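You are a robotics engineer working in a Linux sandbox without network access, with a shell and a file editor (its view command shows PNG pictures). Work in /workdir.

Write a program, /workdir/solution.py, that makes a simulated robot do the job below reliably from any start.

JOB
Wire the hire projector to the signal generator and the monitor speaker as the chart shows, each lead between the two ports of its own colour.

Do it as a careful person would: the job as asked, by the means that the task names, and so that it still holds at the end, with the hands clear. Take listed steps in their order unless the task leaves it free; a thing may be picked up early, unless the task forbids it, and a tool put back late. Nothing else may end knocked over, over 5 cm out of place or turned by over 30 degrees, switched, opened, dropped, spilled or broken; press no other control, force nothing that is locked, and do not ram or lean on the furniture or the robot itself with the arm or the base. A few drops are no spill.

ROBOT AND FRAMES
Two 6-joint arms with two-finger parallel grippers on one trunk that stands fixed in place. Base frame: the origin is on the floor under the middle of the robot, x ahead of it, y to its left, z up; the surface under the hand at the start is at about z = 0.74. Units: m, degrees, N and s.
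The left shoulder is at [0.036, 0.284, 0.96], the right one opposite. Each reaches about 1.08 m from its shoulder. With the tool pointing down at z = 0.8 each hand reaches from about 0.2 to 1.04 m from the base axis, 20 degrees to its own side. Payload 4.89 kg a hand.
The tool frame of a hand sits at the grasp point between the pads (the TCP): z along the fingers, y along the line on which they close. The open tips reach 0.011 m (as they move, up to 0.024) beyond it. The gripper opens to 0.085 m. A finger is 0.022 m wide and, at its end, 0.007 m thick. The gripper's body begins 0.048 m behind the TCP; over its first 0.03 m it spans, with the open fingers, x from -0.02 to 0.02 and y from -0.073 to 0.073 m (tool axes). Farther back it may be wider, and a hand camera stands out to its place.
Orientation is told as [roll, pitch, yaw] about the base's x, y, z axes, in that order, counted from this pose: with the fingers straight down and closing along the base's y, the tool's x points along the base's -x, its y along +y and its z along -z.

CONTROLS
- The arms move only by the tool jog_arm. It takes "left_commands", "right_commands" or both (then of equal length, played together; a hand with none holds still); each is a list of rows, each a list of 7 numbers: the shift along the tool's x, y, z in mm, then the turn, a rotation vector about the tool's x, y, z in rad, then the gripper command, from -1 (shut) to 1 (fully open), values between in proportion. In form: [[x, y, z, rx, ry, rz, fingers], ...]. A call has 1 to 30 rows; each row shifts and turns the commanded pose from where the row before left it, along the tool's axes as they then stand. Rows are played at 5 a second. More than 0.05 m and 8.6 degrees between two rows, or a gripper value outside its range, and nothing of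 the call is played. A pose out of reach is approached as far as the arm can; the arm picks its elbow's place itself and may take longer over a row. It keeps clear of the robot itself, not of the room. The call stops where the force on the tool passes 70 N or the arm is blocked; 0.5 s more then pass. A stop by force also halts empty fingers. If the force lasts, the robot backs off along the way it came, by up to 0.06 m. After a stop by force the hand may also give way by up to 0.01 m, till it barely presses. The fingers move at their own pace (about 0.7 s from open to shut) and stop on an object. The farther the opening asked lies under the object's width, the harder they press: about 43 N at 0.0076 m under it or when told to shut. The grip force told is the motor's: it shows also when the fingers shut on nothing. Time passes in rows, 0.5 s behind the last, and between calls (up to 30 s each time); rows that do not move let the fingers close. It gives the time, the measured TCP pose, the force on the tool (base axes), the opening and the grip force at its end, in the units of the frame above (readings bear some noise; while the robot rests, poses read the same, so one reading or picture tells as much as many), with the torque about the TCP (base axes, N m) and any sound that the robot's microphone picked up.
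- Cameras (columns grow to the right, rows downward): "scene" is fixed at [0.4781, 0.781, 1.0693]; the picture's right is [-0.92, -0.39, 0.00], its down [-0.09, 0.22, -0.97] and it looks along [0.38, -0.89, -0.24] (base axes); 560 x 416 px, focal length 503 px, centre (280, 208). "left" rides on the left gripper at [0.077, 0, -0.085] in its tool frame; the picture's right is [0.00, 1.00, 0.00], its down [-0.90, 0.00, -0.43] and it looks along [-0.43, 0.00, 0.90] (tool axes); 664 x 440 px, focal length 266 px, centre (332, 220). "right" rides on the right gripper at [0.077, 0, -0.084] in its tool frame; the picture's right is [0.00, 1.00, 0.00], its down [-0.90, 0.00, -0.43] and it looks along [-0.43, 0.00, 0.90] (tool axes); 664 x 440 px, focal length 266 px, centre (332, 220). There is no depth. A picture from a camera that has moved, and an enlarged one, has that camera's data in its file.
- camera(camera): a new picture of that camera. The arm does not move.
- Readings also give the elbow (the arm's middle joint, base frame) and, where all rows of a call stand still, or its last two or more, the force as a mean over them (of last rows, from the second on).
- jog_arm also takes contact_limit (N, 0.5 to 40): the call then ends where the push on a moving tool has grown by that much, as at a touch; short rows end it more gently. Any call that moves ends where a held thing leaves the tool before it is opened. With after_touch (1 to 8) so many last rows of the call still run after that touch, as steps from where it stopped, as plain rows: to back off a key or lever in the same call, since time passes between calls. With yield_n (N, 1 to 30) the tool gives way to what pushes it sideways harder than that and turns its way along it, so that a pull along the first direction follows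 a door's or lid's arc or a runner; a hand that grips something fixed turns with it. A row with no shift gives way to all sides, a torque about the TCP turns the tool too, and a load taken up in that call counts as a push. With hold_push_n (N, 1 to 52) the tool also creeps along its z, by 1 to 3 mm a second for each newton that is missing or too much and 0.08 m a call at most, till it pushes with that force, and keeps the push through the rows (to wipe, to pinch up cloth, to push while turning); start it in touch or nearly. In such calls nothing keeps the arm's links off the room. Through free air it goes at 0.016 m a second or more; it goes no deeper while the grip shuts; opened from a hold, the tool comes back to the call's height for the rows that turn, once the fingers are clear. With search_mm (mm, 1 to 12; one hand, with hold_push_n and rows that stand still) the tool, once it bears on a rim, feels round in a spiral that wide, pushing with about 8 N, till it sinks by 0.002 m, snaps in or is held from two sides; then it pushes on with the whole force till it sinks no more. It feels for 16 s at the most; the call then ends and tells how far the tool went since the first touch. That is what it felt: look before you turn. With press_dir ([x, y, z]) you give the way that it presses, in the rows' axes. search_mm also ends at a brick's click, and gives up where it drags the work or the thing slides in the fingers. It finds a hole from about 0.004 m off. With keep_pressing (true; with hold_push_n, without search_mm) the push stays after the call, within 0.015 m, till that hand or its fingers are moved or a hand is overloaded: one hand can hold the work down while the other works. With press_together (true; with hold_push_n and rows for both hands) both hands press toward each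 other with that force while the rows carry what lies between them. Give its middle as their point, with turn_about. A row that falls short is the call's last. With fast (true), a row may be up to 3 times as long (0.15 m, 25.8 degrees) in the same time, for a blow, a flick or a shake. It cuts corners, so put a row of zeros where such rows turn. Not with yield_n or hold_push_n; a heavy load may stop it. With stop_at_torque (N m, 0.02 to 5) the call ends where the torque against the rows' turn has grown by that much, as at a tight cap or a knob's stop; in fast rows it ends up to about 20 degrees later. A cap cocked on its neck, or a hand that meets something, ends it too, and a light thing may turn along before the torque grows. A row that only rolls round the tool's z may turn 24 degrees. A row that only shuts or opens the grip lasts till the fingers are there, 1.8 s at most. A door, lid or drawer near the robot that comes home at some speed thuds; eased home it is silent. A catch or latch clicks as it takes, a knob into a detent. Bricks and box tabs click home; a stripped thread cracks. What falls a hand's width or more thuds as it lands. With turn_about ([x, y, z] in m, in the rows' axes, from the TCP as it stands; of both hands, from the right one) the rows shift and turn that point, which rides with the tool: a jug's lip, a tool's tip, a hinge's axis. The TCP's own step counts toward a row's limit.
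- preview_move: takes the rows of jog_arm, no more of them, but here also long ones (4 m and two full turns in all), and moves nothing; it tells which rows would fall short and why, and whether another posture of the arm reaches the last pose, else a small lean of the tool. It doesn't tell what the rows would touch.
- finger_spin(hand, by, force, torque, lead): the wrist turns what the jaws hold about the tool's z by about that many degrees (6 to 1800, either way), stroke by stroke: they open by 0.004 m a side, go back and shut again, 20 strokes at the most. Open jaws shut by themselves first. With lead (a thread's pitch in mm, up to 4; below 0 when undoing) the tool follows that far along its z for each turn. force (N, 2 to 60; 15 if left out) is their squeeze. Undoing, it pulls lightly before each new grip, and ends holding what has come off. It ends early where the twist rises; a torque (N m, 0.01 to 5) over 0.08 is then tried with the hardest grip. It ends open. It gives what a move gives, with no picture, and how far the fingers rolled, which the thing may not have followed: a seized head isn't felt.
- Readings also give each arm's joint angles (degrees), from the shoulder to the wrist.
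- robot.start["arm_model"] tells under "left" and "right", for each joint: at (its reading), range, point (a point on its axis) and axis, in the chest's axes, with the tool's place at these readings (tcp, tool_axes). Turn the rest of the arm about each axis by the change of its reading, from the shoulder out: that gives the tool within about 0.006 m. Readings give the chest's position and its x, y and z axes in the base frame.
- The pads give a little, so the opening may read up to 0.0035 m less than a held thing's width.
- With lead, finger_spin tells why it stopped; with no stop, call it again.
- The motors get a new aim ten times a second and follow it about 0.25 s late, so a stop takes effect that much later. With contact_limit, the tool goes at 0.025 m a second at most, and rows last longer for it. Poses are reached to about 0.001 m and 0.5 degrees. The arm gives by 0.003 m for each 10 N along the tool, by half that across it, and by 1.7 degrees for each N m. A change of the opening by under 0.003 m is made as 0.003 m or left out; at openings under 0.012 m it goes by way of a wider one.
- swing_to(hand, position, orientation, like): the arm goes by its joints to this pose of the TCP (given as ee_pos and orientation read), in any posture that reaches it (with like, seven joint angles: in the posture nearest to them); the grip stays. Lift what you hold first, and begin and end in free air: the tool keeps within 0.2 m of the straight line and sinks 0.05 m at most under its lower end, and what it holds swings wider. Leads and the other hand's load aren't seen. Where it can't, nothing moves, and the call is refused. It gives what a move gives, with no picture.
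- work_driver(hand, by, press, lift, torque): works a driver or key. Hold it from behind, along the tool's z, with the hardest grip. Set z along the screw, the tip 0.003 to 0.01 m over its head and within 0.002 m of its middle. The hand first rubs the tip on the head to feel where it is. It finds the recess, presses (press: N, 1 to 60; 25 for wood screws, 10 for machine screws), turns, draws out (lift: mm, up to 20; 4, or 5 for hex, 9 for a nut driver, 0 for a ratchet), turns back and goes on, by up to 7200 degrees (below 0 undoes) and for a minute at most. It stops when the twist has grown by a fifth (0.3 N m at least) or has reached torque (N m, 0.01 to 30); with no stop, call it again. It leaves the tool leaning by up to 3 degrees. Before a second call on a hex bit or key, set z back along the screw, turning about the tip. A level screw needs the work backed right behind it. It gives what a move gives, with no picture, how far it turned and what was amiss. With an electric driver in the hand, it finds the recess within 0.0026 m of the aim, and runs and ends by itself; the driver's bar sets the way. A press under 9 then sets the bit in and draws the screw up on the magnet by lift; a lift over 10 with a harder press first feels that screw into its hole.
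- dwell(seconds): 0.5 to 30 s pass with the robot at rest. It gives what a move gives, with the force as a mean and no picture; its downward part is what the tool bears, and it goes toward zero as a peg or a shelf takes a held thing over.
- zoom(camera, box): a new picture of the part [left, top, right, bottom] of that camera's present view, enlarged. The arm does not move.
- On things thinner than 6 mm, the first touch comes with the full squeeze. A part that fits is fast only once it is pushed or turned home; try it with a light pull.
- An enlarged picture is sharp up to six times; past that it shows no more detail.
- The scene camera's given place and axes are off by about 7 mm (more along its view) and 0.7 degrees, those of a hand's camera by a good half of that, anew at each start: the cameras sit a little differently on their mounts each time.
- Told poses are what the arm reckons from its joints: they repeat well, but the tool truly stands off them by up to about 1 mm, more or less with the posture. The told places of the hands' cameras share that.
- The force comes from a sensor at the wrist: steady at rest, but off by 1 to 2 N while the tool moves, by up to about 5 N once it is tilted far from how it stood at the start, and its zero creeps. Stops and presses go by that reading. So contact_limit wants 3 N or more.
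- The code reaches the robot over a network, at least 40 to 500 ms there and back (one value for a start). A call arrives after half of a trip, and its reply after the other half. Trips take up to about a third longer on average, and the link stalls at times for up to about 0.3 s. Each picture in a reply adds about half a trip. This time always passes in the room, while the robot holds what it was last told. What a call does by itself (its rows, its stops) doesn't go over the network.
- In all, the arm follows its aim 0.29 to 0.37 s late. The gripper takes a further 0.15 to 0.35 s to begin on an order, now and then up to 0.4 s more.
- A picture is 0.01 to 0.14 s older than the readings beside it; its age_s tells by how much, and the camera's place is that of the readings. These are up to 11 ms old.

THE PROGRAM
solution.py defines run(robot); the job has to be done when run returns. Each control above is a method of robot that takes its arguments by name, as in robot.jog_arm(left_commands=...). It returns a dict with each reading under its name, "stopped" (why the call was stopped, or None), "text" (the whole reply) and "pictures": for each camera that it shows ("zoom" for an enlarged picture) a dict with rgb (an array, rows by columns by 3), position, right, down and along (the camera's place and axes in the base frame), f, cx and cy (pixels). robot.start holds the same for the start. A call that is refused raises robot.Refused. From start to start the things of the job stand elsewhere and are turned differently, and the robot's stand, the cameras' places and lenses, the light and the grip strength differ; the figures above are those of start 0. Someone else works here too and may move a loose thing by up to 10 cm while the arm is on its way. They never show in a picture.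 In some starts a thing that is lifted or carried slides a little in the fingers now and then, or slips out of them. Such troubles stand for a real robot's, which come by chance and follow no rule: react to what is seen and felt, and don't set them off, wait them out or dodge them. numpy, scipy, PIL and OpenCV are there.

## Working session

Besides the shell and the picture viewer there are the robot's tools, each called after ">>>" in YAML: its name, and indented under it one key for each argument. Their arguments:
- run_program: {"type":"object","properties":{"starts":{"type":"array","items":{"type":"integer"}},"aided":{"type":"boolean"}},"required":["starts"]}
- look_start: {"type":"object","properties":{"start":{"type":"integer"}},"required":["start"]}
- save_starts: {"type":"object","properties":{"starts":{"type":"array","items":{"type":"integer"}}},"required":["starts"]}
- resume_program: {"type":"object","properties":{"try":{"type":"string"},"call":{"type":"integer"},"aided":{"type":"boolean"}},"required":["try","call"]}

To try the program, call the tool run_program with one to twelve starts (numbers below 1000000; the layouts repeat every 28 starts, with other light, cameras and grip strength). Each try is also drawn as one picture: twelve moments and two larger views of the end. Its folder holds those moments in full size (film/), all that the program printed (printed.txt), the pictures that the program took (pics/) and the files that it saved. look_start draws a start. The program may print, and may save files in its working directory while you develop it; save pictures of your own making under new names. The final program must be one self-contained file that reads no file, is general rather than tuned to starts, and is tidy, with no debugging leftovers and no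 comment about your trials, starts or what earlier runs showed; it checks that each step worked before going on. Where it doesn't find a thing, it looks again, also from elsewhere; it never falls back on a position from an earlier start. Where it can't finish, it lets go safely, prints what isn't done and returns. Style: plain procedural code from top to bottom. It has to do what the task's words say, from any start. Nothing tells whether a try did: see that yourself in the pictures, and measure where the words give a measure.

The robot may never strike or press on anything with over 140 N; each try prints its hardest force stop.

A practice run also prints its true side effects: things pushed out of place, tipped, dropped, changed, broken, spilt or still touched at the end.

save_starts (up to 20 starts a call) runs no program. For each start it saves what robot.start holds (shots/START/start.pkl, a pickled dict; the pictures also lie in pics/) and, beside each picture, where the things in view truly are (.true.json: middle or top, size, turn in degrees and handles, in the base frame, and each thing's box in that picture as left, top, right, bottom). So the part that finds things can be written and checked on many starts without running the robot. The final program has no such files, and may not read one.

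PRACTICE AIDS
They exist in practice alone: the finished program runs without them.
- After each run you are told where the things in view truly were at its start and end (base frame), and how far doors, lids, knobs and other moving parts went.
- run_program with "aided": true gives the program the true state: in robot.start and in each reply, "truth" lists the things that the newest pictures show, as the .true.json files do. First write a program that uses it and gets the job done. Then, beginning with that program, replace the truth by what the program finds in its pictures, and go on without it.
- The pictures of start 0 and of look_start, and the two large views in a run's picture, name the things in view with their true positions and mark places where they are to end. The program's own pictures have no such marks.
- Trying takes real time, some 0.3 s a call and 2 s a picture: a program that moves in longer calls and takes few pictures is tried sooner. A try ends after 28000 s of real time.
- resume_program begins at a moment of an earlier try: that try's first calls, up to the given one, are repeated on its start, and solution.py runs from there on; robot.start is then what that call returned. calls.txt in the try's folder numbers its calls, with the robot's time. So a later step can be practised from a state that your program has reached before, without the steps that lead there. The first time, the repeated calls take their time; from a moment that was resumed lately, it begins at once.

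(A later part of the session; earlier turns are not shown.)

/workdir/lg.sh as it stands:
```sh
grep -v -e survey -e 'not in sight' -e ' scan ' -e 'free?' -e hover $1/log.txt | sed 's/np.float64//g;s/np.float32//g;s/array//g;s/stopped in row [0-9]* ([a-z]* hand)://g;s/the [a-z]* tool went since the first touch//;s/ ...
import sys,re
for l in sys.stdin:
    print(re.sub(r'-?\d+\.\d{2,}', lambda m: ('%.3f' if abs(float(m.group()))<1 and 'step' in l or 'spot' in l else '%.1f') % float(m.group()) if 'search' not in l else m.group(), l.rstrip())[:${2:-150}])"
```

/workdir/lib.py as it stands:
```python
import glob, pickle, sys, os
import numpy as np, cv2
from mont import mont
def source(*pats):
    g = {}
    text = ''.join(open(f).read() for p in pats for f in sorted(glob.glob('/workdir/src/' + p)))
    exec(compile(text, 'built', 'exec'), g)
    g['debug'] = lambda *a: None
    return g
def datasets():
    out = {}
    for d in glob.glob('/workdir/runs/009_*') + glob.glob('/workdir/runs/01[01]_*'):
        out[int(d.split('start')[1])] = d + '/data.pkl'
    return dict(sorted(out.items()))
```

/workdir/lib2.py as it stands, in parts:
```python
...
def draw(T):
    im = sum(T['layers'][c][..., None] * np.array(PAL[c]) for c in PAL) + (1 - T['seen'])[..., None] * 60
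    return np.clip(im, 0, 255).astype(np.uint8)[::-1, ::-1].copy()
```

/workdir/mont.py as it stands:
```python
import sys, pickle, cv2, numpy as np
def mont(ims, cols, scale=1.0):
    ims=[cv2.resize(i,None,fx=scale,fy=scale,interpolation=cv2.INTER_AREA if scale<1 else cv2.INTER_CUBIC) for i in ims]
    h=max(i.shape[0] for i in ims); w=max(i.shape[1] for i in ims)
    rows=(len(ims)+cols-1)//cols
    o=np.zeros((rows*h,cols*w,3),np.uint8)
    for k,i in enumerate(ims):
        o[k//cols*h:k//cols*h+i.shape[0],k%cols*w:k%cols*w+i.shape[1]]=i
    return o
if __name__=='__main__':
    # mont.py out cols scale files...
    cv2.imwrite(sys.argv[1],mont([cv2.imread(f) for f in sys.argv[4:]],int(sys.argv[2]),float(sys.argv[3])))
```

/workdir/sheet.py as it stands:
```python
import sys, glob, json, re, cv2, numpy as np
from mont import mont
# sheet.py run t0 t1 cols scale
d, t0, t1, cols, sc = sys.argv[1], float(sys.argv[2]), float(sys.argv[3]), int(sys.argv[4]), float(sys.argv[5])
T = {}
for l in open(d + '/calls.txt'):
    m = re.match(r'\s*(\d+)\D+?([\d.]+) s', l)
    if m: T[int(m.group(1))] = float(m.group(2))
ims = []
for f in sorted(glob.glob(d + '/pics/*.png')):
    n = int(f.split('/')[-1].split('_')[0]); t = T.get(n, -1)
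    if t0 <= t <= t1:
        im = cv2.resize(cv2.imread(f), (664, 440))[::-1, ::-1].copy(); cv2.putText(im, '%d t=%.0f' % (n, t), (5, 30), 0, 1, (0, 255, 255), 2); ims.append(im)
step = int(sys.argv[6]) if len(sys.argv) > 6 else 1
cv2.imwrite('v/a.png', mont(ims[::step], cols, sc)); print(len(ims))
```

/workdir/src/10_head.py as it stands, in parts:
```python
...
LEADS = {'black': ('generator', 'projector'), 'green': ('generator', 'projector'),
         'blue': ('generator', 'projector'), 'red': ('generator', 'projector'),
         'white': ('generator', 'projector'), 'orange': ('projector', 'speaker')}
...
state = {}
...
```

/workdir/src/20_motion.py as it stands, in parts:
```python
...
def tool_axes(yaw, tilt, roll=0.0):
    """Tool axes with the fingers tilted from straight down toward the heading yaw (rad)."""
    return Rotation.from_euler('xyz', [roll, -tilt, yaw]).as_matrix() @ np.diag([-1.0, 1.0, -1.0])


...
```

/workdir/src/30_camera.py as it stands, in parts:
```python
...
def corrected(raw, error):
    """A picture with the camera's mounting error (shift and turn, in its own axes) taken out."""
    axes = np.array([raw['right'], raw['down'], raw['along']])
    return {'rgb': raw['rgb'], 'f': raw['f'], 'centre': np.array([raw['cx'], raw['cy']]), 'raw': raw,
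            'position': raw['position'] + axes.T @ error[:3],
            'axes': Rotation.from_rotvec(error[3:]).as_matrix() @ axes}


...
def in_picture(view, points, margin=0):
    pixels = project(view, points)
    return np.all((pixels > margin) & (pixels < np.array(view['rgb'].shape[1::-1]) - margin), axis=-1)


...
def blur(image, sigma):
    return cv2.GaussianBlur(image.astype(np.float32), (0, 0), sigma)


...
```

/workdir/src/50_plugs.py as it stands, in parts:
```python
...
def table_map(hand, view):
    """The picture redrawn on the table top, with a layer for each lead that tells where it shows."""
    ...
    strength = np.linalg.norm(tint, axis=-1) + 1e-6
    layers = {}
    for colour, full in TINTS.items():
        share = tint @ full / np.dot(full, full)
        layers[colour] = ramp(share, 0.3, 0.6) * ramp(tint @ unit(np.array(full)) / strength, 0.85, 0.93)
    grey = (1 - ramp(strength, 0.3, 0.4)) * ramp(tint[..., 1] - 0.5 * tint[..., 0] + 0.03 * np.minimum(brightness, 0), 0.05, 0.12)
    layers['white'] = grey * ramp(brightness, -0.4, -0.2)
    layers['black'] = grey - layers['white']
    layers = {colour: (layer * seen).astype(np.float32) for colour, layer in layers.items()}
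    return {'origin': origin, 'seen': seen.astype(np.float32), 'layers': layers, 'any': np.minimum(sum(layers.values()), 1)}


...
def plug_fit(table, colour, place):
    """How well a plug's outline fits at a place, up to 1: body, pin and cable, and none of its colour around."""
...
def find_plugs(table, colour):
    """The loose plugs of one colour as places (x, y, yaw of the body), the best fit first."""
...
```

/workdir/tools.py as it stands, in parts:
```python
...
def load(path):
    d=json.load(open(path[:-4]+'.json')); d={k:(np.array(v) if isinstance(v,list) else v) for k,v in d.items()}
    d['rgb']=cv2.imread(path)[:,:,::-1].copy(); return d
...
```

```bash
cd /workdir; cat src/exp3.py; for d in runs/013_start*; do echo $d; sh lg.sh $d 170 | head -60; done | head -130
```

```text
def snd():
    return [l for l in state['reply']['text'].split('\n') if 'heard' in l]
def curve(robot, h, home, n, sign, limit, count, tag):
    d = n @ pose(h)[1]; out = []
    for k in range(count):
        play(robot, h, [np.r_[d * 0.7 * sign, 0, 0, 0]])
        x = (pose(h)[0] - home) @ n * 1000; F = reading(h, 'force')
        out.append('%.1f:%.0f%s' % (x, -F[0], '*' + str(snd()) if snd() else ''))
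        if abs(F[0]) > limit or (sign < 0 and x < -9) or state['reply']['stopped']: break
    debug(tag, ' '.join(out), 'F', F, reading(h, 'orientation'), state['reply']['stopped'])
def run(robot):
    prepare(robot)
    for hand, other in (('right', 'left'), ('left', 'right')):
        park(robot, other); survey(robot, hand)
    h = 'left'
    g = port('generator', 'green')[0][:2]
    for colour, dy, device in (('black', -0.15, 'generator'), ('blue', -0.03, 'generator')):
        T = look_down(robot, h, g + [-0.09, dy]); plug = max(find_plugs(T, colour), key=lambda p: p[1])
        hold = find_hold(T, colour, plug, [h]); take(robot, hold)
        home, axes = seat_pose(hold, device); home[2] += 0.001; middle, n = port(device, colour)
        p, R = pose(h); before = home - 0.04 * n
        carry(robot, hold, [(p + 0.02 * UP, R), (before + 0.028 * UP, axes), (before, axes)])
        for rep in range(2):
            start = home - (PIN_LENGTH[colour] + 0.005) * n
            move(robot, h, start, axes); move(robot, h, start, axes)
            look(robot, h, middle, 6)
            debug('start', (pose(h)[0] - home) * 1000, reading(h, 'force'))
            curve(robot, h, home, n, 1, 47, 50, 'push')
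            look(robot, h, middle, 6)
            curve(robot, h, home, n, -1, 47, 45, 'pull')
        move(robot, h, start, axes); move(robot, h, start, axes)
        for lim in (10, 25, 40):
            st = move(robot, h, home + 0.02 * n, axes, step=0.001, contact_limit=lim)
            debug('limit', lim, (pose(h)[0] - home) * 1000, reading(h, 'force'), reading(h, 'orientation'), snd(), st)
        let_go(robot, h); look(robot, h, middle, 6)
runs/013_start28
[61] touch 0.1 [0.3 0.4] [ 0.2 0.8 -0.1]
[64] shut 21.2 33.9 0.8
[66] carried None [ 0.6 0.5 -1.1] 21.2
[68] start [-14.3 -0.2 0.1 ] [ 0.7 0.6 -1.4]
[124] push -13.2:-1 -13.2:-1 -11.8:-0 -11.1:-0 -10.5:-0 -9.9:-0 -9.3:-0 -8.5:-0 -7.0:-0 -7.0:-1 -6.3:0 -5.8:3 -5.8:4 -5.8:4 -5.0:6 -4.5:7 -4.5:7 -4.0:9 -3.7:12 -3.6:12 -2
[126] pull 7.8:49 F [-48.9 5.9 3.5] [ 0.2 -12.4 -0.1] None
[128] start [-17.3 -1.5 2.7 ] [ 1.1 0.6 -1.6]
[185] push -16.7:-1 -15.1:-0 -15.1:-0 -13.6:-1 -13.7:-0 -12.9:-1 -11.7:-1 -11.7:-0 -10.2:-1 -10.2:-1 -9.0:-0 -9.0:-0 -8.7:2 -8.7:5 -8.6:7 -8.6:10 -8.5:12 -7.0:12 -7.0:13 
[229] pull 7.4:38 7.3:33 7.3:34 7.3:31 7.2:27 7.2:27 7.1:22 7.1:22 7.1:20 7.0:18 7.0:15 6.9:11 6.9:11 6.7:7 6.7:6 6.6:4 6.4:0 6.4:-0 5.1:-1 5.2:-1 3.9:-1 3.0:-0 3.0:-1 1.
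[237] limit 10 [ 6.4 -0.3 -0.8 ] [ 0. 0.8 -1.9] [ -0.1 -15.4 0. ] [] the force on the tool changed by as much as was asked; the commanded pose now lies on the row's line,
[240] limit 25 [ 6.7 -0.5 -1.8 ] [-0.1 0.6 -1.7] [ -0.1 -14.7 0. ] [] the force on the tool changed by as much as was asked; the commanded pose now lies on the row's line
[244] limit 40 [ 7.5 -0.2 -1.1 ] [-3.3 0.2 -0.4] [ 0.1 -12.9 0. ] [] the force on the tool changed by as much as was asked; the commanded pose now lies on the row's line,
[257] touch 0.7 [-0.4 -0.4] [ 0.7 0.6 -0.5]
[260] shut 12.3 33.6 0.8
[262] carried None [ 0.4 0.7 -1.8] 12.3
[264] start [-16.3 -0.1 0.6 ] [ 0.4 0.6 -1.7]
[290] push -16.3:-1 -14.8:-0 -14.8:-1 -13.9:2 -13.8:2 -13.7:5 -13.6:7 -13.5:12 -13.5:12 -13.2:14 -12.9:16 -13.1:17 -13.0:17 -12.9:18 -12.6:21 -12.6:21 -11.8:23 -11.5:25 -
[304] pull -0.5:-0 -2.1:-1 -2.9:-1 -2.8:-1 -4.4:-1 -4.3:-1 -5.8:-1 -6.6:-1 -7.0:-1 -8.0:-1 -8.0:-1 -9.3:-1 F [ 1. 0.9 -1.6] [ -0.1 -14.9 0.1] None
[307] start [-16.4 -0.8 0.1 ] [ 0.8 0.9 -1.6]
[363] push -15.9:-1 -15.2:-1 -14.3:-1 -14.3:-0 -13.0:-1 -13.0:-1 -11.6:-0 -10.8:-0 -10.8:-0 -9.4:-1 -9.4:-1 -7.9:-1 -7.0:-1 -6.5:-0 -5.7:-0 -5.7:-1 -4.4:-0 -3.5:-0 -2.8:-
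[408] pull 7.3:40 7.3:36 7.3:36 7.2:33 7.2:31 7.1:28 7.1:23 7.1:23 7.0:21 7.0:19 6.9:16 6.9:14 6.9:11 6.8:6 6.8:7 6.7:4 6.7:3 6.6:-0 6.0:-1 5.4:-0 3.9:-1 4.0:-1 3.1:-1 2.
[417] limit 10 [ 6.7 0.3 -1.1 ] [ 0.3 0.4 -1.3] [ 0.3 -14.7 0. ] [] the force on the tool changed by as much as was asked; the commanded pose now lies on the row's line, 
[420] limit 25 [ 6.7 0.2 -0.9 ] [-1.5 1.1 0. ] [ 0.1 -14.9 0. ] [] the force on the tool changed by as much as was asked; the commanded pose now lies on the row's line, a
[424] limit 40 [ 7.3 0.5 -1. ] [-3.6 0.1 1.4] [ 0. -13.2 0. ] [] the force on the tool changed by as much as was asked; the commanded pose now lies on the row's line, as 
runs/013_start43
[66] touch 0.2 [-0.5 0.6] [0. 0. 2.3]
[69] shut 20.8 35.8 0.8
[71] carried None [-0.6 -0.3 1.2] 20.8
[73] start [-14.5 -0.2 0.6 ] [-0.4 0.3 1.1]
[134] push -13.4:0 -12.2:1 -11.6:0 -10.7:0 -10.6:0 -9.8:0 -8.7:1 -8.7:1 -7.6:3 -7.3:4 -6.9:6 -6.5:7 -6.3:8 -6.0:10 -6.0:10 -5.0:10 -4.8:13 -4.8:13 -3.9:14 -3.8:18 -3.8:18
[191] pull 7.6:44 7.6:44 7.5:41 7.5:36 7.5:36 7.4:32 7.4:29 7.3:26 7.3:26 7.3:23 7.2:20 7.2:20 7.1:16 7.0:13 7.0:14 7.0:10 6.6:7 6.6:8 6.5:4 6.4:0 6.4:-0 6.3:-3 6.2:-7 5.
[193] start [-15.4 -0.5 -1.7 ] [ 5.7 2.6 -13.4]
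[256] push -15.4:-6 -15.0:-1 -14.9:1 -14.5:4 -14.4:4 -13.7:5 -13.7:6 -13.3:8 -13.2:7 -12.5:9 -12.1:10 -11.7:10 -9.9:9 -9.9:9 -9.5:10 -8.0:10 -7.9:10 -6.4:10 -6.4:9 -6.0:1
[309] pull 7.5:41 7.5:36 7.4:33 7.4:33 7.4:29 7.3:26 7.2:23 7.2:23 7.2:20 7.1:16 7.1:16 7.1:13 7.0:10 7.0:10 6.9:6 6.9:4 6.9:4 7.0:1 6.9:-2 6.6:-5 6.5:-5 5.7:-5 4.9:-6 4.
[314] limit 10 [-13.3 -1.7 -1.8 ] [-1.1 -0.9 -8.8] [ -0.3 -14.5 0.3] [] the force on the tool changed by as much as was asked; the commanded pose now lies on the row's li
[321] limit 25 [ 7.2 -0.4 -1.1 ] [-4.1 0.1 -2.9] [ 0.2 -13.3 -0.1] [] the force on the tool changed by as much as was asked; the commanded pose now lies on the row's line
[325] limit 40 [ 7.3 -0.4 -1. ] [-7.6 0.1 -1.1] [ 0.3 -13. -0.1] [] the force on the tool changed by as much as was asked; the commanded pose now lies on the row's line, 
[339] touch 0.7 [-0.5 -0.5] [-0.2 0.6 2.1]
[342] shut 12.4 35.2 0.8
[345] carried None [0.1 0.3 2.2] 12.4
[347] start [-17.0 -0.3 0.1 ] [-0.4 0.5 1.5]
[410] push -17.0:0 -15.8:0 -14.6:1 -13.6:0 -13.6:1 -12.6:1 -11.9:2 -10.9:2 -10.8:1 -10.0:1 -9.5:2 -9.0:3 -8.5:4 -7.5:4 -7.5:4 -6.6:4 -5.7:4 -5.2:6 -4.7:6 -4.3:7 -3.6:9 -3
[461] pull 7.3:41 7.2:40 7.2:36 7.2:36 7.2:32 7.1:29 7.1:25 7.1:24 7.0:21 6.9:18 6.9:18 6.8:15 6.7:12 6.7:12 6.6:8 6.6:5 6.5:6 6.5:2 6.4:-2 6.4:-2 6.3:-5 6.1:-10 6.1:-10 
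[463] start [-17.8 0.6 0.4 ] [0.6 0.1 1.1]
[527] push -16.6:0 -16.7:0 -15.5:0 -14.5:0 -13.4:0 -13.3:1 -12.4:1 -11.2:0 -11.3:1 -10.4:1 -9.3:1 -8.2:1 -8.1:1 -7.5:1 -6.6:1 -6.5:1 -5.3:2 -4.3:2 -3.8:3 -3.4:4 -3.2:4 -2
[581] pull 7.2:42 7.2:39 7.2:39 7.1:36 7.1:33 7.1:33 7.1:28 7.0:25 7.0:25 7.0:21 7.0:18 6.9:15 6.9:15 6.8:11 6.7:9 6.7:9 6.6:6 6.6:2 6.6:2 6.5:-0 6.3:-4 6.3:-4 5.3:-5 4.2
[585] limit 10 [-15.5 0.5 4.4 ] [-2.6 -0.8 5. ] [ -0.2 -14.6 0.4] [] the force on the tool changed by as much as was asked; the commanded pose now lies on the row's line,
[588] limit 25 [-9.7 0.5 6.7 ] [-1.1 0. 3.3] [ -0.1 -14.7 0.4] [] the held thing left the tool; the commanded pose is now the measured one
[594] limit 40 [7.2 0.9 7.6 ] [-3.5 0.3 4.2] [ -0.1 -13.7 0. ] [] the force on the tool changed by as much as was asked; the commanded pose now lies on the row's line, as
runs/013_start44
[50] touch 0.1 [ 0.8 -0.1] [0.5 0.4 1. ]
[52] shut 20.8 34.3 0.8
[54] carried None [0.5 0. 0.1] 20.8
[56] start [-14.8 -0.7 -0.5 ] [-0.1 -0.4 -0.2]
[104] push -13.9:-0 -13.9:-0 -12.1:0 -11.4:-0 -11.5:-0 -10.0:0 -10.0:-0 -9.3:-0 -7.9:-1 -7.9:-0 -6.7:0 -6.7:1 -5.6:3 -5.3:5 -4.7:8 -4.7:8 -4.4:8 -4.2:11 -4.1:13 -4.0:14 -
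[148] pull 13.2:30 13.2:27 13.1:22 13.1:22 13.0:19 13.0:16 13.0:14 12.8:9 12.8:10 12.8:7 12.7:6 12.7:3 12.7:0 12.6:-2 12.6:-5 12.5:-5 12.4:-10 12.4:-10 11.6:-13 11.6:-13 
[149] start [-14.2 -0.3 0.6 ] [ 0.4 -0.5 -0.4]
[197] push -14.3:-0 -13.1:1 -13.1:0 -13.0:5 -13.0:7 -13.0:7 -12.9:11 -12.9:14 -12.8:16 -11.6:15 -11.6:15 -10.3:14 -10.2:16 -8.0:12 -8.0:11 -7.9:16 -4.2:4 -4.2:6 -4.1:10 -
[241] pull 12.6:26 12.6:26 12.6:23 12.6:18 12.6:18 12.6:15 12.6:12 12.5:10 12.4:8 12.4:6 12.3:4 12.3:4 12.2:-1 12.1:-4 12.1:-6 12.0:-8 12.0:-8 11.1:-11 11.0:-12 9.6:-12 9
[245] limit 10 [-14.5 -1.9 -1.8 ] [ 2.6 -2.2 -1.8] [ -0.2 -13.9 0.2] [] the force on the tool changed by as much as was asked; the commanded pose now lies on the row's li
[253] limit 25 [13.6 0.2 -1.7 ] [-20.7 -4.3 -0.4] [ -0.1 -13.8 0.6] [] None
[255] limit 40 [15.0 1.7 -2. ] [-38.6 0. -0.1] [ 0.4 -13.6 0.3] [] None
[266] touch 0.7 [ 0.5 -0.1] [ 0.2 0.1 -0.1]
[269] shut 12.4 35 0.8
[271] carried None [ 0.1 -0.4 0. ] 12.4
[273] start [-17.1 0.4 0.5 ] [ 0.2 0.1 -0.8]
[322] push -16.0:-0 -15.6:-0 -14.8:-0 -14.7:0 -13.4:0 -12.7:-0 -12.0:-0 -11.1:-0 -9.8:-0 -9.9:-0 -8.9:-0 -8.6:0 -7.6:-0 -6.2:-0 -6.2:0 -5.4:0 -4.0:-0 -4.0:-0 -3.2:-0 -2.9
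[361] pull 12.7:22 12.7:16 12.7:16 12.7:13 12.6:11 12.6:8 12.6:8 12.5:4 12.4:1 12.4:1 12.3:-4 12.2:-7 12.2:-9 11.6:-11 11.5:-10 10.9:-10 10.8:-12 9.5:-11 9.5:-12 9.1:-14 
[363] start [-17.5 0.1 0. ] [ 0.2 0. -0.3]
[411] push -16.5:-0 -15.2:-0 -15.2:-0 -13.7:-0 -13.7:-0 -12.8:-0 -11.4:0 -11.4:0 -10.1:0 -10.0:0 -9.3:0 -8.1:-0 -8.0:-0 -6.6:0 -6.6:0 -5.6:-0 -4.3:-0 -4.3:0 -3.0:0 -3.0:0
[448] pull 13.2:18 13.2:18 13.1:13 13.1:13 13.1:9 13.0:7 13.0:6 12.9:2 12.9:3 12.8:-1 12.5:-6 12.5:-5 12.5:-9 12.4:-10 11.7:-11 11.6:-12 10.6:-12 9.9:-12 9.8:-11 8.8:-12 
[456] limit 10 [ 4.2 -0.2 -0.7 ] [-1.6 0.5 0.1] [ -0.1 -14.7 0.6] [] the force on the tool changed by as much as was asked; the commanded pose now lies on the row's line,
[460] limit 25 [13.0 1.7 -1.3 ] [-21.3 4.2 1.5] [ 0.1 -13.9 0.2] ['heard: snap'] None
[463] limit 40 [16.9 1.6 -1.5 ] [-31.8 8.7 0.5] [ 0.3 -14.3 0.3] [] None
```

View /workdir/start0/pics/000_scene.png

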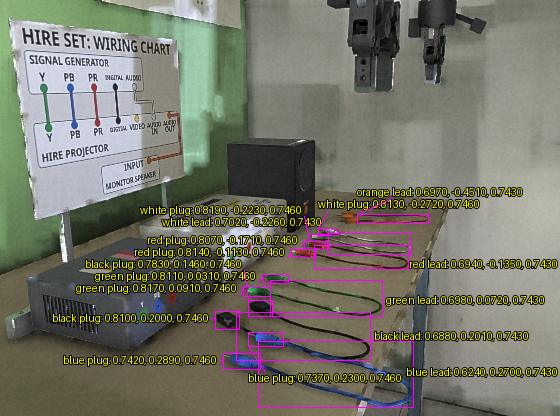

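```bash
cd /workdir; for d in runs/013_start*; do echo $d; grep push $d/log.txt | sed "s/\*\['heard: \([a-z]*\)'\]/*\1/g" | cut -c1-620; done; cat tools.py lib2.py | head -60
```

```text
runs/013_start28
[124] push -13.2:-1 -13.2:-1 -11.8:-0 -11.1:-0 -10.5:-0 -9.9:-0 -9.3:-0 -8.5:-0 -7.0:-0 -7.0:-1 -6.3:0 -5.8:3 -5.8:4 -5.8:4 -5.0:6 -4.5:7 -4.5:7 -4.0:9 -3.7:12 -3.6:12 -2.6:13 -2.6:13 -1.7:16 -1.7:16 1.1:9*snap 1.4:11 2.4:10 2.4:14 2.4:14 2.5:19 2.5:18 3.3:21 3.3:20 3.3:26 3.3:29 3.3:29 3.5:33 3.5:33 4.1:36 4.5:36 4.9:37 5.2:38 5.2:38 5.8:39 6.9:39 7.7:40 7.7:42 7.7:44 7.7:47 7.8:49 F [-49.1   6.1   3.6] [  0.2 -12.4  -0.1] None
[185] push -16.7:-1 -15.1:-0 -15.1:-0 -13.6:-1 -13.7:-0 -12.9:-1 -11.7:-1 -11.7:-0 -10.2:-1 -10.2:-1 -9.0:-0 -9.0:-0 -8.7:2 -8.7:5 -8.6:7 -8.6:10 -8.5:12 -7.0:12 -7.0:13 -7.0:15 -5.7:15 -5.7:14 -4.1:14 -4.1:14 -4.1:17 -2.8:15 -2.8:17 -2.3:21 -2.3:21 -2.3:22 -2.2:27 -2.2:27 -2.1:31 -2.1:34 -2.0:36 -1.8:37 -1.7:38 -0.7:37 -0.6:38 1.1:38 1.1:37 2.4:37 2.6:37 4.2:37 4.3:37 6.3:34 6.3:34 7.3:35 7.4:34 7.4:38 F [-37.7   3.2  -0.9] [  0.1 -13.2   0. ] None
[290] push -16.3:-1 -14.8:-0 -14.8:-1 -13.9:2 -13.8:2 -13.7:5 -13.6:7 -13.5:12 -13.5:12 -13.2:14 -12.9:16 -13.1:17 -13.0:17 -12.9:18 -12.6:21 -12.6:21 -11.8:23 -11.5:25 -11.5:25 -9.8:24 -9.2:25 -8.4:25 -0.4:-0 F [ 0.3  0.8 -0.9] [ -0.1 -14.9   0.1] stopped in row 1 (left hand): the held thing left the tool; the commanded pose is now the measured one
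[363] push -15.9:-1 -15.2:-1 -14.3:-1 -14.3:-0 -13.0:-1 -13.0:-1 -11.6:-0 -10.8:-0 -10.8:-0 -9.4:-1 -9.4:-1 -7.9:-1 -7.0:-1 -6.5:-0 -5.7:-0 -5.7:-1 -4.4:-0 -3.5:-0 -2.8:-0 -2.1:-0 -1.6:-1 -0.8:-0 0.7:-0 0.8:-0 1.3:-0 1.9:-0 2.9:-0 4.2:-0 4.2:-0 5.7:-1 5.7:-1 6.5:-0 6.8:1 6.7:3 6.8:7 6.8:6 6.8:11 6.9:14 6.9:16 7.0:18 7.0:18 7.1:23 7.1:23 7.1:27 7.2:28 7.2:30 7.3:36 7.3:36 7.3:40 7.3:40 F [-39.9   3.4   7.3] [  0.3 -13.2  -0.1] None
runs/013_start43
[134] push -13.4:0 -12.2:1 -11.6:0 -10.7:0 -10.6:0 -9.8:0 -8.7:1 -8.7:1 -7.6:3 -7.3:4 -6.9:6 -6.5:7 -6.3:8 -6.0:10 -6.0:10 -5.0:10 -4.8:13 -4.8:13 -3.9:14 -3.8:18 -3.8:18 -3.3:19 -3.3:21 -0.5:14 0.3:15*snap 0.6:16 1.3:17 1.3:17 1.4:21 1.4:24 1.4:28 1.4:28 1.5:31 1.6:34 1.6:34 1.8:37 2.4:38 2.9:38 3.6:38 3.8:38 4.6:38 5.4:40 5.4:40 6.4:40 7.5:39 7.5:40 7.5:44 7.6:47 F [-47.3   3.2   2.8] [  0.4 -12.6  -0.1] None
[256] push -15.4:-6 -15.0:-1 -14.9:1 -14.5:4 -14.4:4 -13.7:5 -13.7:6 -13.3:8 -13.2:7 -12.5:9 -12.1:10 -11.7:10 -9.9:9 -9.9:9 -9.5:10 -8.0:10 -7.9:10 -6.4:10 -6.4:9 -6.0:10 -4.3:10 -3.8:10 -3.4:9 -1.8:10 -1.8:10 -0.8:10 -0.0:10 0.8:10 1.3:9 1.8:10 1.8:10 3.4:9 3.9:9 4.5:10 4.5:11 5.2:13 5.3:16 6.0:16 6.1:16 6.1:20 7.1:20 7.2:23 7.2:22 7.3:26 7.3:29 7.4:29 7.4:32 7.4:36 7.4:40 7.5:41 F [-40.7   6.1  -6.7] [  0.1 -12.6   0. ] None
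[410] push -17.0:0 -15.8:0 -14.6:1 -13.6:0 -13.6:1 -12.6:1 -11.9:2 -10.9:2 -10.8:1 -10.0:1 -9.5:2 -9.0:3 -8.5:4 -7.5:4 -7.5:4 -6.6:4 -5.7:4 -5.2:6 -4.7:6 -4.3:7 -3.6:9 -3.6:9 -3.1:10 -2.0:11 -2.0:11 -0.6:11 -0.6:11 0.4:10*snap 1.1:11 1.5:13 1.5:13 1.9:17 2.0:18 2.5:20 2.8:21 3.2:22 3.2:22 3.4:24 4.1:25 4.7:26 5.0:27 6.8:26 6.8:25 7.0:27 7.1:32 7.1:32 7.2:35 7.2:39 7.3:41 7.3:41 F [-41.3   2.5   9.5] [ -0.1 -13.    0. ] None
[527] push -16.6:0 -16.7:0 -15.5:0 -14.5:0 -13.4:0 -13.3:1 -12.4:1 -11.2:0 -11.3:1 -10.4:1 -9.3:1 -8.2:1 -8.1:1 -7.5:1 -6.6:1 -6.5:1 -5.3:2 -4.3:2 -3.8:3 -3.4:4 -3.2:4 -2.0:5 -2.0:5 -1.0:6 -0.2:7 -0.1:9 -0.1:8 -0.1:11 0.1:14 0.2:14 0.4:18 0.4:18 1.1:21 1.1:21 2.3:22 2.5:25 2.5:24 2.8:27 2.8:28 3.2:30 6.9:22 6.9:25 6.9:28 7.0:33 7.0:32 7.1:36 7.1:39 7.1:39 7.2:42 7.2:45 F [-44.6   1.5  19.9] [  0.4 -13.4  -0.1] None
runs/013_start44
[104] push -13.9:-0 -13.9:-0 -12.1:0 -11.4:-0 -11.5:-0 -10.0:0 -10.0:-0 -9.3:-0 -7.9:-1 -7.9:-0 -6.7:0 -6.7:1 -5.6:3 -5.3:5 -4.7:8 -4.7:8 -4.4:8 -4.2:11 -4.1:13 -4.0:14 -3.1:14 -3.1:14 -2.7:16 -2.6:17 -1.7:19 -1.2:21 -1.2:21 2.6:12*snap 3.7:11 3.7:14 3.8:16 3.8:16 3.8:21 4.1:24 4.3:24 5.2:24 6.3:24 6.3:23 7.3:24 10.8:15 10.8:14 10.8:19 10.9:22 10.9:22 10.9:26 10.9:28 11.0:28 11.1:33 11.1:33 13.2:32 F [-32.2   3.6   2.9] [  0.2 -13.5   0.5] None
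[197] push -14.3:-0 -13.1:1 -13.1:0 -13.0:5 -13.0:7 -13.0:7 -12.9:11 -12.9:14 -12.8:16 -11.6:15 -11.6:15 -10.3:14 -10.2:16 -8.0:12 -8.0:11 -7.9:16 -4.2:4 -4.2:6 -4.1:10 -3.8:12 -3.8:11 -2.7:13 -2.7:12 -1.4:13 -1.4:13 -0.1:13 0.0:16 1.7:13 1.7:16 1.7:16 3.3:16 4.4:14 4.5:15 5.7:14 5.7:14 7.3:14 7.3:14 8.2:16 8.2:18 8.2:18 10.8:12 12.2:11*snap 12.3:13 12.3:15 12.4:18 12.4:18 12.5:23 12.5:26 12.5:26 12.6:31 F [-31.3  -1.5   2.8] [  0.1 -13.6   0.5] None
[322] push -16.0:-0 -15.6:-0 -14.8:-0 -14.7:0 -13.4:0 -12.7:-0 -12.0:-0 -11.1:-0 -9.8:-0 -9.9:-0 -8.9:-0 -8.6:0 -7.6:-0 -6.2:-0 -6.2:0 -5.4:0 -4.0:-0 -4.0:-0 -3.2:-0 -2.9:0 -2.8:3 -1.0:1 -0.8:1 0.4:2 0.9:3 0.9:3 1.2:4 2.1:4 2.1:4 3.6:4 3.6:4 4.5:4 4.7:9 4.7:9 5.7:10 5.8:12 6.1:13 6.6:14 6.9:15 7.0:16 7.8:17 8.3:18 10.0:13 11.2:13*snap 11.8:14 11.8:16 11.8:16 12.0:20 12.5:22 12.6:22 F [-21.5   2.6   0.3] [  0.1 -14.    0.4] None
[411] push -16.5:-0 -15.2:-0 -15.2:-0 -13.7:-0 -13.7:-0 -12.8:-0 -11.4:0 -11.4:0 -10.1:0 -10.0:0 -9.3:0 -8.1:-0 -8.0:-0 -6.6:0 -6.6:0 -5.6:-0 -4.3:-0 -4.3:0 -3.0:0 -3.0:0 -2.2:0 -1.0:2 -0.7:2 -0.6:3 0.4:5 0.4:4 0.9:6 2.1:4 3.3:4 3.3:4 3.5:8 4.1:10 4.1:9 4.4:11 4.9:13 5.1:14 5.2:15 6.1:16 6.2:16 7.0:17 9.5:14 9.5:13 10.7:13*snap 11.0:15 11.0:18 12.0:17 12.0:17 12.2:21 13.2:19 13.2:21 F [-20.6   2.2   1.3] [  0.2 -13.5   0.4] None
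import json, cv2, numpy as np
def load(path):
    d=json.load(open(path[:-4]+'.json')); d={k:(np.array(v) if isinstance(v,list) else v) for k,v in d.items()}
    d['rgb']=cv2.imread(path)[:,:,::-1].copy(); return d
def ray(p,u,v):
    d=p['along']+p['right']*(u-p['cx'])/p['f']+p['down']*(v-p['cy'])/p['f']; return d/np.linalg.norm(d)
def tri(obs):
    A=np.zeros((3,3));b=np.zeros(3)
    for p,u,v in obs:
        d=ray(p,u,v);M=np.eye(3)-np.outer(d,d);A+=M;b+=M@p['position']
    return np.linalg.solve(A,b)
def onplane(p,u,v,ax,val):
    d=ray(p,u,v);return p['position']+d*(val-p['position'][ax])/d[ax]
def proj(p,x):
    d=np.asarray(x)-p['position']; z=d@p['along']
    return np.stack([p['cx']+p['f']*(d@p['right'])/z,p['cy']+p['f']*(d@p['down'])/z],-1)
from lib import *
import tools, re, json
G = source('[1-8]0_*.py'); globals().update(G)
PAL = dict(green=(0, 200, 0), blue=(255, 60, 0), red=(0, 0, 255), black=(255, 0, 255), white=(255, 255, 255), orange=(0, 150, 255))
def draw(T):
    im = sum(T['layers'][c][..., None] * np.array(PAL[c]) for c in PAL) + (1 - T['seen'])[..., None] * 60
    return np.clip(im, 0, 255).astype(np.uint8)[::-1, ::-1].copy()
```

```bash
cd /workdir; for d in runs/012_start*; do echo $d; grep -n -e "not in sight" $d/log.txt | head -2; grep survey $d/log.txt | cut -c1-330; done; cat lib.py t_find.py
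```

```text
runs/012_start28
150:[621] TROUBLE a plug of the white lead is not in sight
152:[643] TROUBLE a plug of the white lead is not in sight
[23] survey left 46 0.0648 [-2.3025  1.8797 -9.1909 -1.4323  1.4061 -2.1726] 0.7826 {'generator': array([ 0.8798,  0.2931, -0.0002]), 'projector': array([ 0.8796,  0.0521, -0.0001])}
[48] survey right 36 0.04282 [-2.2541  2.2177 -2.0096 -6.0222  7.0642 -7.9092] 0.7813 {'generator': array([ 0.8798,  0.2931, -0.0002]), 'projector': array([ 0.8802,  0.0539, -0.0003]), 'speaker': array([ 0.88  , -0.3101,  0.    ])}
runs/012_start43
49:[257] TROUBLE a plug of the green lead is not in sight
76:[406] TROUBLE a plug of the green lead is not in sight
[24] survey left 46 0.0339 [ 2.578   0.7482 -1.6924 -5.4368 -5.4624  2.1276] 0.7826 {'generator': array([0.8798, 0.2954, 0.0007]), 'projector': array([0.8798, 0.0545, 0.001 ])}
[54] survey right 36 0.03829 [ 0.355   0.037  -2.28    9.0018 -1.6174 -6.0679] 0.7815 {'generator': array([0.8798, 0.2954, 0.0007]), 'projector': array([ 0.879 ,  0.0522, -0.0016]), 'speaker': array([ 0.8722, -0.3039, -0.    ])}
runs/012_start44
156:[610] TROUBLE a plug of the white lead is not in sight
158:[629] TROUBLE a plug of the white lead is not in sight
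[19] survey left 46 0.04701 [-0.9123 -1.2703 -2.8917  2.0686 12.7035  1.6233] 0.7825 {'generator': array([0.8691, 0.3914, 0.008 ]), 'projector': array([0.879 , 0.1538, 0.0024])}
[41] survey right 38 0.04916 [-1.0716 -2.9917  2.7501 -2.8351 -1.3191 -8.7935] 0.782 {'generator': array([0.8691, 0.3914, 0.008 ]), 'projector': array([0.8795, 0.1546, 0.0006]), 'speaker': array([ 0.8742, -0.1989,  0.    ])}
import glob, pickle, sys, os
import numpy as np, cv2
from mont import mont
def source(*pats):
    g = {}
    text = ''.join(open(f).read() for p in pats for f in sorted(glob.glob('/workdir/src/' + p)))
    exec(compile(text, 'built', 'exec'), g)
    g['debug'] = lambda *a: None
    return g
def datasets():
    out = {}
    for d in glob.glob('/workdir/runs/009_*') + glob.glob('/workdir/runs/01[01]_*'):
        out[int(d.split('start')[1])] = d + '/data.pkl'
    return dict(sorted(out.items()))
from lib import *
import time
from t_col import truth
G = source('[1-5]0_*.py'); globals().update(G)
def setup(D, h, v):
    state.clear(); state.update(left=D['left'], right=D['right'], seated=set(), panels={**D['right']['panels'], **D['left']['panels'], 'speaker': D['right']['panels']['speaker']}, port_z=D[h]['port_z'])
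    R = tool_axes(0, 0); p = v['position'] - R @ D[h]['lens']['position']
    state['reply'] = {h + '_ee_pos': p, h + '_orientation': [0, 0, 0], h + '_finger_gap': 0.085}
PAL = dict(green=(0, 200, 0), blue=(255, 60, 0), red=(0, 0, 255), black=(255, 0, 255), white=(255, 255, 255), orange=(0, 150, 255))
def draw(T):
    im = sum(T['layers'][c][..., None] * np.array(PAL[c]) for c in PAL) + (1 - T['seen'])[..., None] * 60
    return np.clip(im, 0, 255).astype(np.uint8)[::-1, ::-1].copy()
if __name__ == '__main__':
    good, bad, miss, ims = [], [], [], []
    t0 = time.time(); n = 0
    for s, f in datasets().items():
        D = pickle.load(open(f, 'rb')); tr = truth(s)
        for i, (h, k, v) in enumerate(D['views']):
            if k != int(sys.argv[1]): continue
            setup(D, h, v); T = table_map(h, v); n += 1
            if s in (32, 42, 54) and i // 2 in (1, 3): ims.append(draw(T))
            for c in LEADS:
                ps = find_plugs(T, c); used = set()
                for p in ps:
                    sc = plug_fit(T, c, p)
                    if c == 'orange': good.append((s, c, sc, 0, 0, 0)); continue
                    m = [(j, t) for j, t in enumerate(tr) if t[0] == c and np.linalg.norm(t[1][:2] - p[:2]) < 0.008]
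                    if m:
                        j, t = m[0]; used.add(j); e = heading(t[2]); d = np.r_[p[:2], 0.746] - t[1]
                        good.append((s, c, sc, d @ e * 1000 + 1, d @ np.cross(UP, e) * 1000, (np.degrees(p[2] - t[2]) + 180) % 360 - 180))
                    else: bad.append((s, i, c, round(sc, 2), p.round(3)))
                for j, t in enumerate(tr):
                    if t[0] == c and j not in used and patch(T, T['seen'], np.r_[t[1][:2], t[2]], span(-0.03, 0.03), span(-0.015, 0.015)).min() > 0.5: miss.append((s, i, c, t[1]))
    print('time/view', (time.time() - t0) / n)
    for c in LEADS:
        A = np.array([g[2:] for g in good if g[1] == c]); print(c, len(A), np.percentile(A, [0, 5, 50, 95, 100], axis=0).T.round(1 + 1).tolist())
    print('bad', len(bad), sorted(bad, key=lambda b: -b[3])[:12]); print('miss', miss[:10])
    print('low', [(g[0], g[1], round(g[2], 2)) for g in sorted(good, key=lambda g: g[2])[:15]])
    cv2.imwrite('v/a.png', mont(ims, 2, 1.6 if sys.argv[1] == '2' else 1))
```

```bash
cd /workdir; sed -n 140,162p runs/012_start28/log.txt | cut -c1-260; python sheet.py runs/012_start28 590 680 4 0.5; grep -n -i -e camera -e zoom runs/012_start28/calls.txt | awk '{print $1,$2,$3,$4}' | sed -n 55,75p
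```

```text
[564] step white [ 0.8007 -0.264  -0.4435] projector ['right'] ('right', 0.012, 0.007, False)
[568]    hover [(array([ 1.7197, -0.1198]), -0.1, 0.82)]
[572]    touch stopped in row 9 (right hand): 0.5026 [0.6242 0.0608] [-0.1  0.2  0.7]
[575]    shut 12.3 33.8 0.767
[579]    carried None [0.3 0.1 0.4] 12.3
[579]    hole [-0.0002 -0.6691 -0.0349]
[583]    met [-11.6447   0.7095  -0.1   ] [0.3 0.  0. ] idle [-0.1  0.2 -0.4]
[601]    search [0.8565, -0.1276, 0.8052] [2.0, -12.8, -0.8] F [-7.8, -1.9, 3.2] gap 0.012 ['the right tool went since the first touch: [0.0079, -0.0013, 0.0023]']
[604]    pushed 28 [ 4.8553 -0.4905  1.    ] [-25.1  -5.4   3.7] [  1.2 -11.7  -0.7] None
[606]    pulled 2.9 [ 2.6 -1.2  0.3]
[621] TROUBLE a plug of the white lead is not in sight
[631] scan {'black': [], 'green': [], 'blue': [], 'red': [], 'white': [[0.695, -0.043, 1.092]], 'orange': [[0.788, -0.376, 0.437], [0.813, -0.431, 0.44]]}
[643] TROUBLE a plug of the white lead is not in sight
[653] scan {'black': [], 'green': [], 'blue': [], 'red': [], 'white': [[0.695, -0.044, 1.089]], 'orange': [[0.788, -0.377, 0.439], [0.813, -0.431, 0.44]]}
[666] TROUBLE a plug of the white lead is not in sight
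[676] scan {'black': [], 'green': [], 'blue': [], 'red': [], 'white': [[0.695, -0.043, 1.092]], 'orange': [[0.787, -0.376, 0.437], [0.813, -0.431, 0.44]]}
[688] TROUBLE a plug of the white lead is not in sight
[699] scan {'black': [], 'green': [], 'blue': [], 'red': [], 'white': [[0.695, -0.043, 1.093]], 'orange': [[0.813, -0.43, 0.441], [0.787, -0.376, 0.439]]}
[710] TROUBLE a plug of the white lead is not in sight
[721] scan {'black': [], 'green': [], 'blue': [], 'red': [], 'white': [[0.695, -0.044, 1.094]], 'orange': [[0.813, -0.431, 0.441], [0.788, -0.376, 0.438]]}
[731] TROUBLE a plug of the white lead is not in sight
[740] scan {'black': [], 'green': [], 'blue': [], 'red': [], 'white': [[0.695, -0.043, 1.091]], 'orange': [[0.788, -0.376, 0.437], [0.813, -0.431, 0.441]]}
[753] TROUBLE a plug of the white lead is not in sight
8
185:185 324.8 s zoom
195:195 342.8 s zoom
197:197 345.7 s zoom
202:202 353.2 s zoom
204:204 356.6 s zoom
213:213 378.7 s zoom
215:215 381.6 s zoom
217:217 385.6 s zoom
222:222 392.9 s zoom
224:224 397.1 s zoom
233:233 412.4 s zoom
236:236 420.5 s zoom
238:238 423.1 s zoom
240:240 426.9 s zoom
250:250 445.2 s zoom
252:252 448.1 s zoom
257:257 455.3 s zoom
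259:259 459.0 s zoom
268:268 489.6 s zoom
271:271 498.4 s zoom
273:273 503.2 s zoom
```

View /workdir/v/a.png

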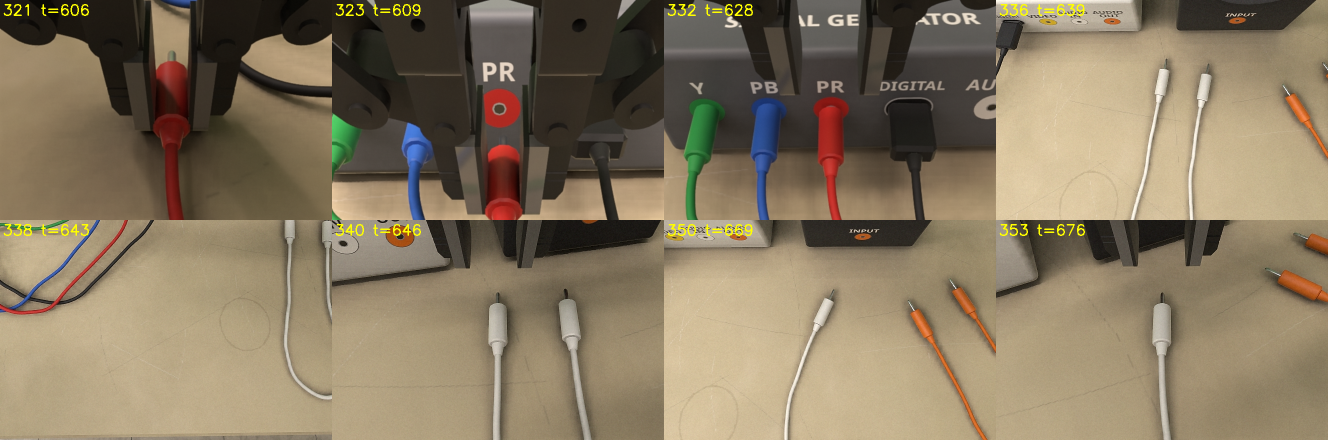

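```bash
cd /workdir; python sheet.py runs/012_start28 700 790 4 0.5
```

```text
14
```

View /workdir/v/a.png

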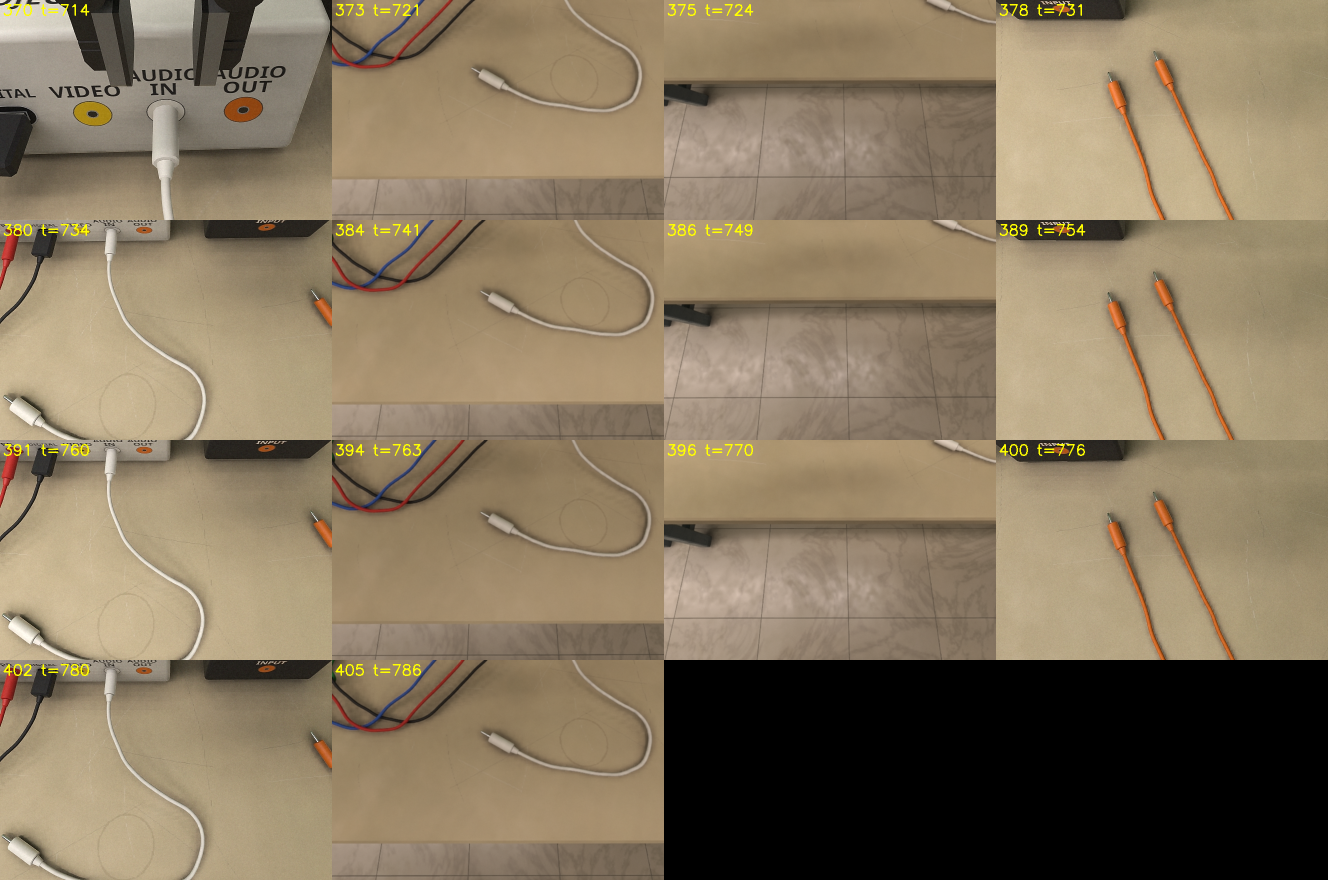

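```bash
cd /workdir; cat > t_one.py <<'E'
from lib2 import *
def offline(path, hand='left', panels=None):
    raw = tools.load(path); v = corrected(raw, np.zeros(6))
    R = tool_axes(0, 0); p = v['position'] - R @ np.array([0.077, 0, -0.085])
    state.clear(); state.update(seated=set(), panels=panels or {}, port_z=0.782, reply={hand + '_ee_pos': p, hand + '_orientation': [0, 0, 0], hand + '_finger_gap': 0.02})
    return v, table_map(hand, v)
if __name__ == '__main__':
    ims = []
    for f in sys.argv[1:]:
        v, T = offline(f)
        for c in LEADS: print(c, [(p.round(3), round(plug_fit(T, c, p), 2)) for p in find_plugs(T, c)])
        ims.append(cv2.resize(draw(T), (664, 440)))
    cv2.imwrite('v/a.png', mont(ims, 2, 1))
E
python t_one.py runs/012_start28/pics/373_*.png runs/012_start28/pics/384_*.png; ls shots | head -40 | tr '\n' ' '; python -c "
import json;d=json.load(open('shots/28/pics/000_scene.true.json'));print(str(d)[:1500])"
```

```text
black []
green []
blue [(array([0.724, 0.11 , 2.475]), np.float32(0.48))]
red []
white [(array([0.589, 0.1  , 1.657]), np.float32(0.49))]
orange []
black []
green []
blue [(array([0.725, 0.111, 2.439]), np.float32(0.47))]
red []
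white [(array([0.589, 0.11 , 1.657]), np.float32(0.49))]
orange []
0 1 10 11 12 13 14 15 16 17 18 19 2 20 21 22 23 24 25 26 27 3 4 5 6 7 8 9 Traceback (most recent call last):
  File "<string>", line 2, in <module>
    import json;d=json.load(open('shots/28/pics/000_scene.true.json'));print(str(d)[:1500])
                            ~~~~^^^^^^^^^^^^^^^^^^^^^^^^^^^^^^^^^^^^^
FileNotFoundError: [Errno 2] No such file or directory: 'shots/28/pics/000_scene.true.json'
```

View /workdir/v/a.png

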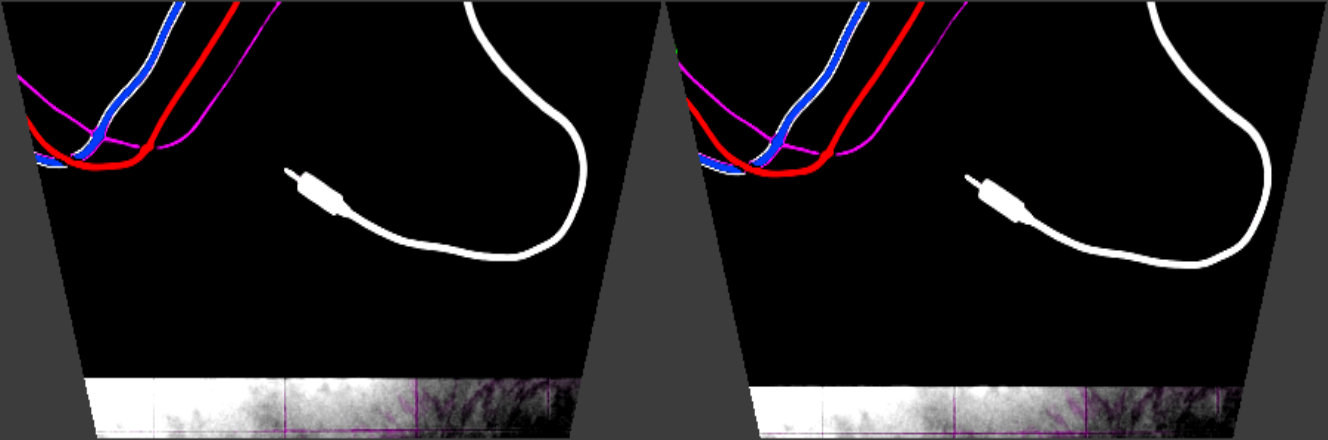

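```bash
cd /workdir; python - <<'E'
import re
p='src/50_plugs.py'; s=open(p).read()
s=s.replace("""    layers = {colour: (layer * seen).astype(np.float32) for colour, layer in layers.items()}
""","""    floor = cv2.morphologyEx(np.uint8((blur(grey, 2) > 0.1) | ~in_picture(view, points)), cv2.MORPH_OPEN, np.ones((45, 45)))
    seen &= floor == 0
    layers = {colour: (layer * seen).astype(np.float32) for colour, layer in layers.items()}
""")
open(p,'w').write(s)
E
python t_one.py runs/012_start28/pics/373_*.png runs/012_start28/pics/375_*.png;  cp v/a.png v/b.png; python t_find.py 2
```

```text
black []
green []
blue [(array([0.724, 0.11 , 2.475]), np.float32(0.48))]
red []
white [(array([ 0.696, -0.044,  1.078]), np.float32(0.91))]
orange []
black []
green []
blue []
red []
white []
orange []
time/view 0.7358163629259382
black 115 [[0.52, 0.74, 0.82, 0.86, 0.88], [-1.28, -0.24, 1.05, 3.12, 3.8], [-3.13, -2.17, 0.16, 2.44, 3.48], [-3.37, -2.92, -0.73, 1.49, 177.01]]
green 119 [[0.55, 0.77, 0.86, 0.89, 0.91], [-2.86, -2.61, -1.27, 0.65, 1.52], [-2.38, -1.54, -0.16, 1.34, 2.04], [-2.67, -0.47, 0.11, 0.74, 1.74]]
blue 69 [[0.7, 0.76, 0.88, 0.91, 0.92], [-3.18, -2.65, -1.2, 0.72, 0.83], [-1.64, -1.1, -0.12, 1.92, 2.33], [-1.05, -0.52, 0.11, 1.1, 1.9]]
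red 137 [[0.48, 0.76, 0.84, 0.9, 0.91], [-3.52, -2.55, -1.13, 0.19, 1.45], [-2.53, -1.45, -0.03, 1.25, 1.83], [-178.63, -0.95, 0.05, 0.71, 176.38]]
white 117 [[0.54, 0.71, 0.85, 0.89, 0.91], [-2.89, -2.42, -1.09, 0.63, 1.98], [-1.96, -1.24, 0.27, 1.8, 2.47], [-1.62, -0.96, 0.22, 1.94, 175.99]]
orange 103 [[0.65, 0.7, 0.86, 0.91, 0.92], [0.0, 0.0, 0.0, 0.0, 0.0], [0.0, 0.0, 0.0, 0.0, 0.0], [0.0, 0.0, 0.0, 0.0, 0.0]]
bad 2 [(54, 1, 'green', np.float32(0.56), array([ 0.763,  0.067, -3.044])), (32, 1, 'green', np.float32(0.46), array([ 0.771,  0.067, -3.074]))]
miss []
low [(40, 'red', np.float32(0.48)), (32, 'black', np.float32(0.52)), (34, 'red', np.float32(0.53)), (41, 'white', np.float32(0.54)), (32, 'green', np.float32(0.55)), (34, 'white', np.float32(0.63)), (35, 'black', np.float32(0.63)), (33, 'orange', np.float32(0.65)), (42, 'orange', np.float32(0.66)), (42, 'red', np.float32(0.67)), (46, 'white', np.float32(0.67)), (42, 'orange', np.float32(0.68)), (33, 'orange', np.float32(0.68)), (37, 'white', np.float32(0.68)), (33, 'orange', np.float32(0.69))]
```

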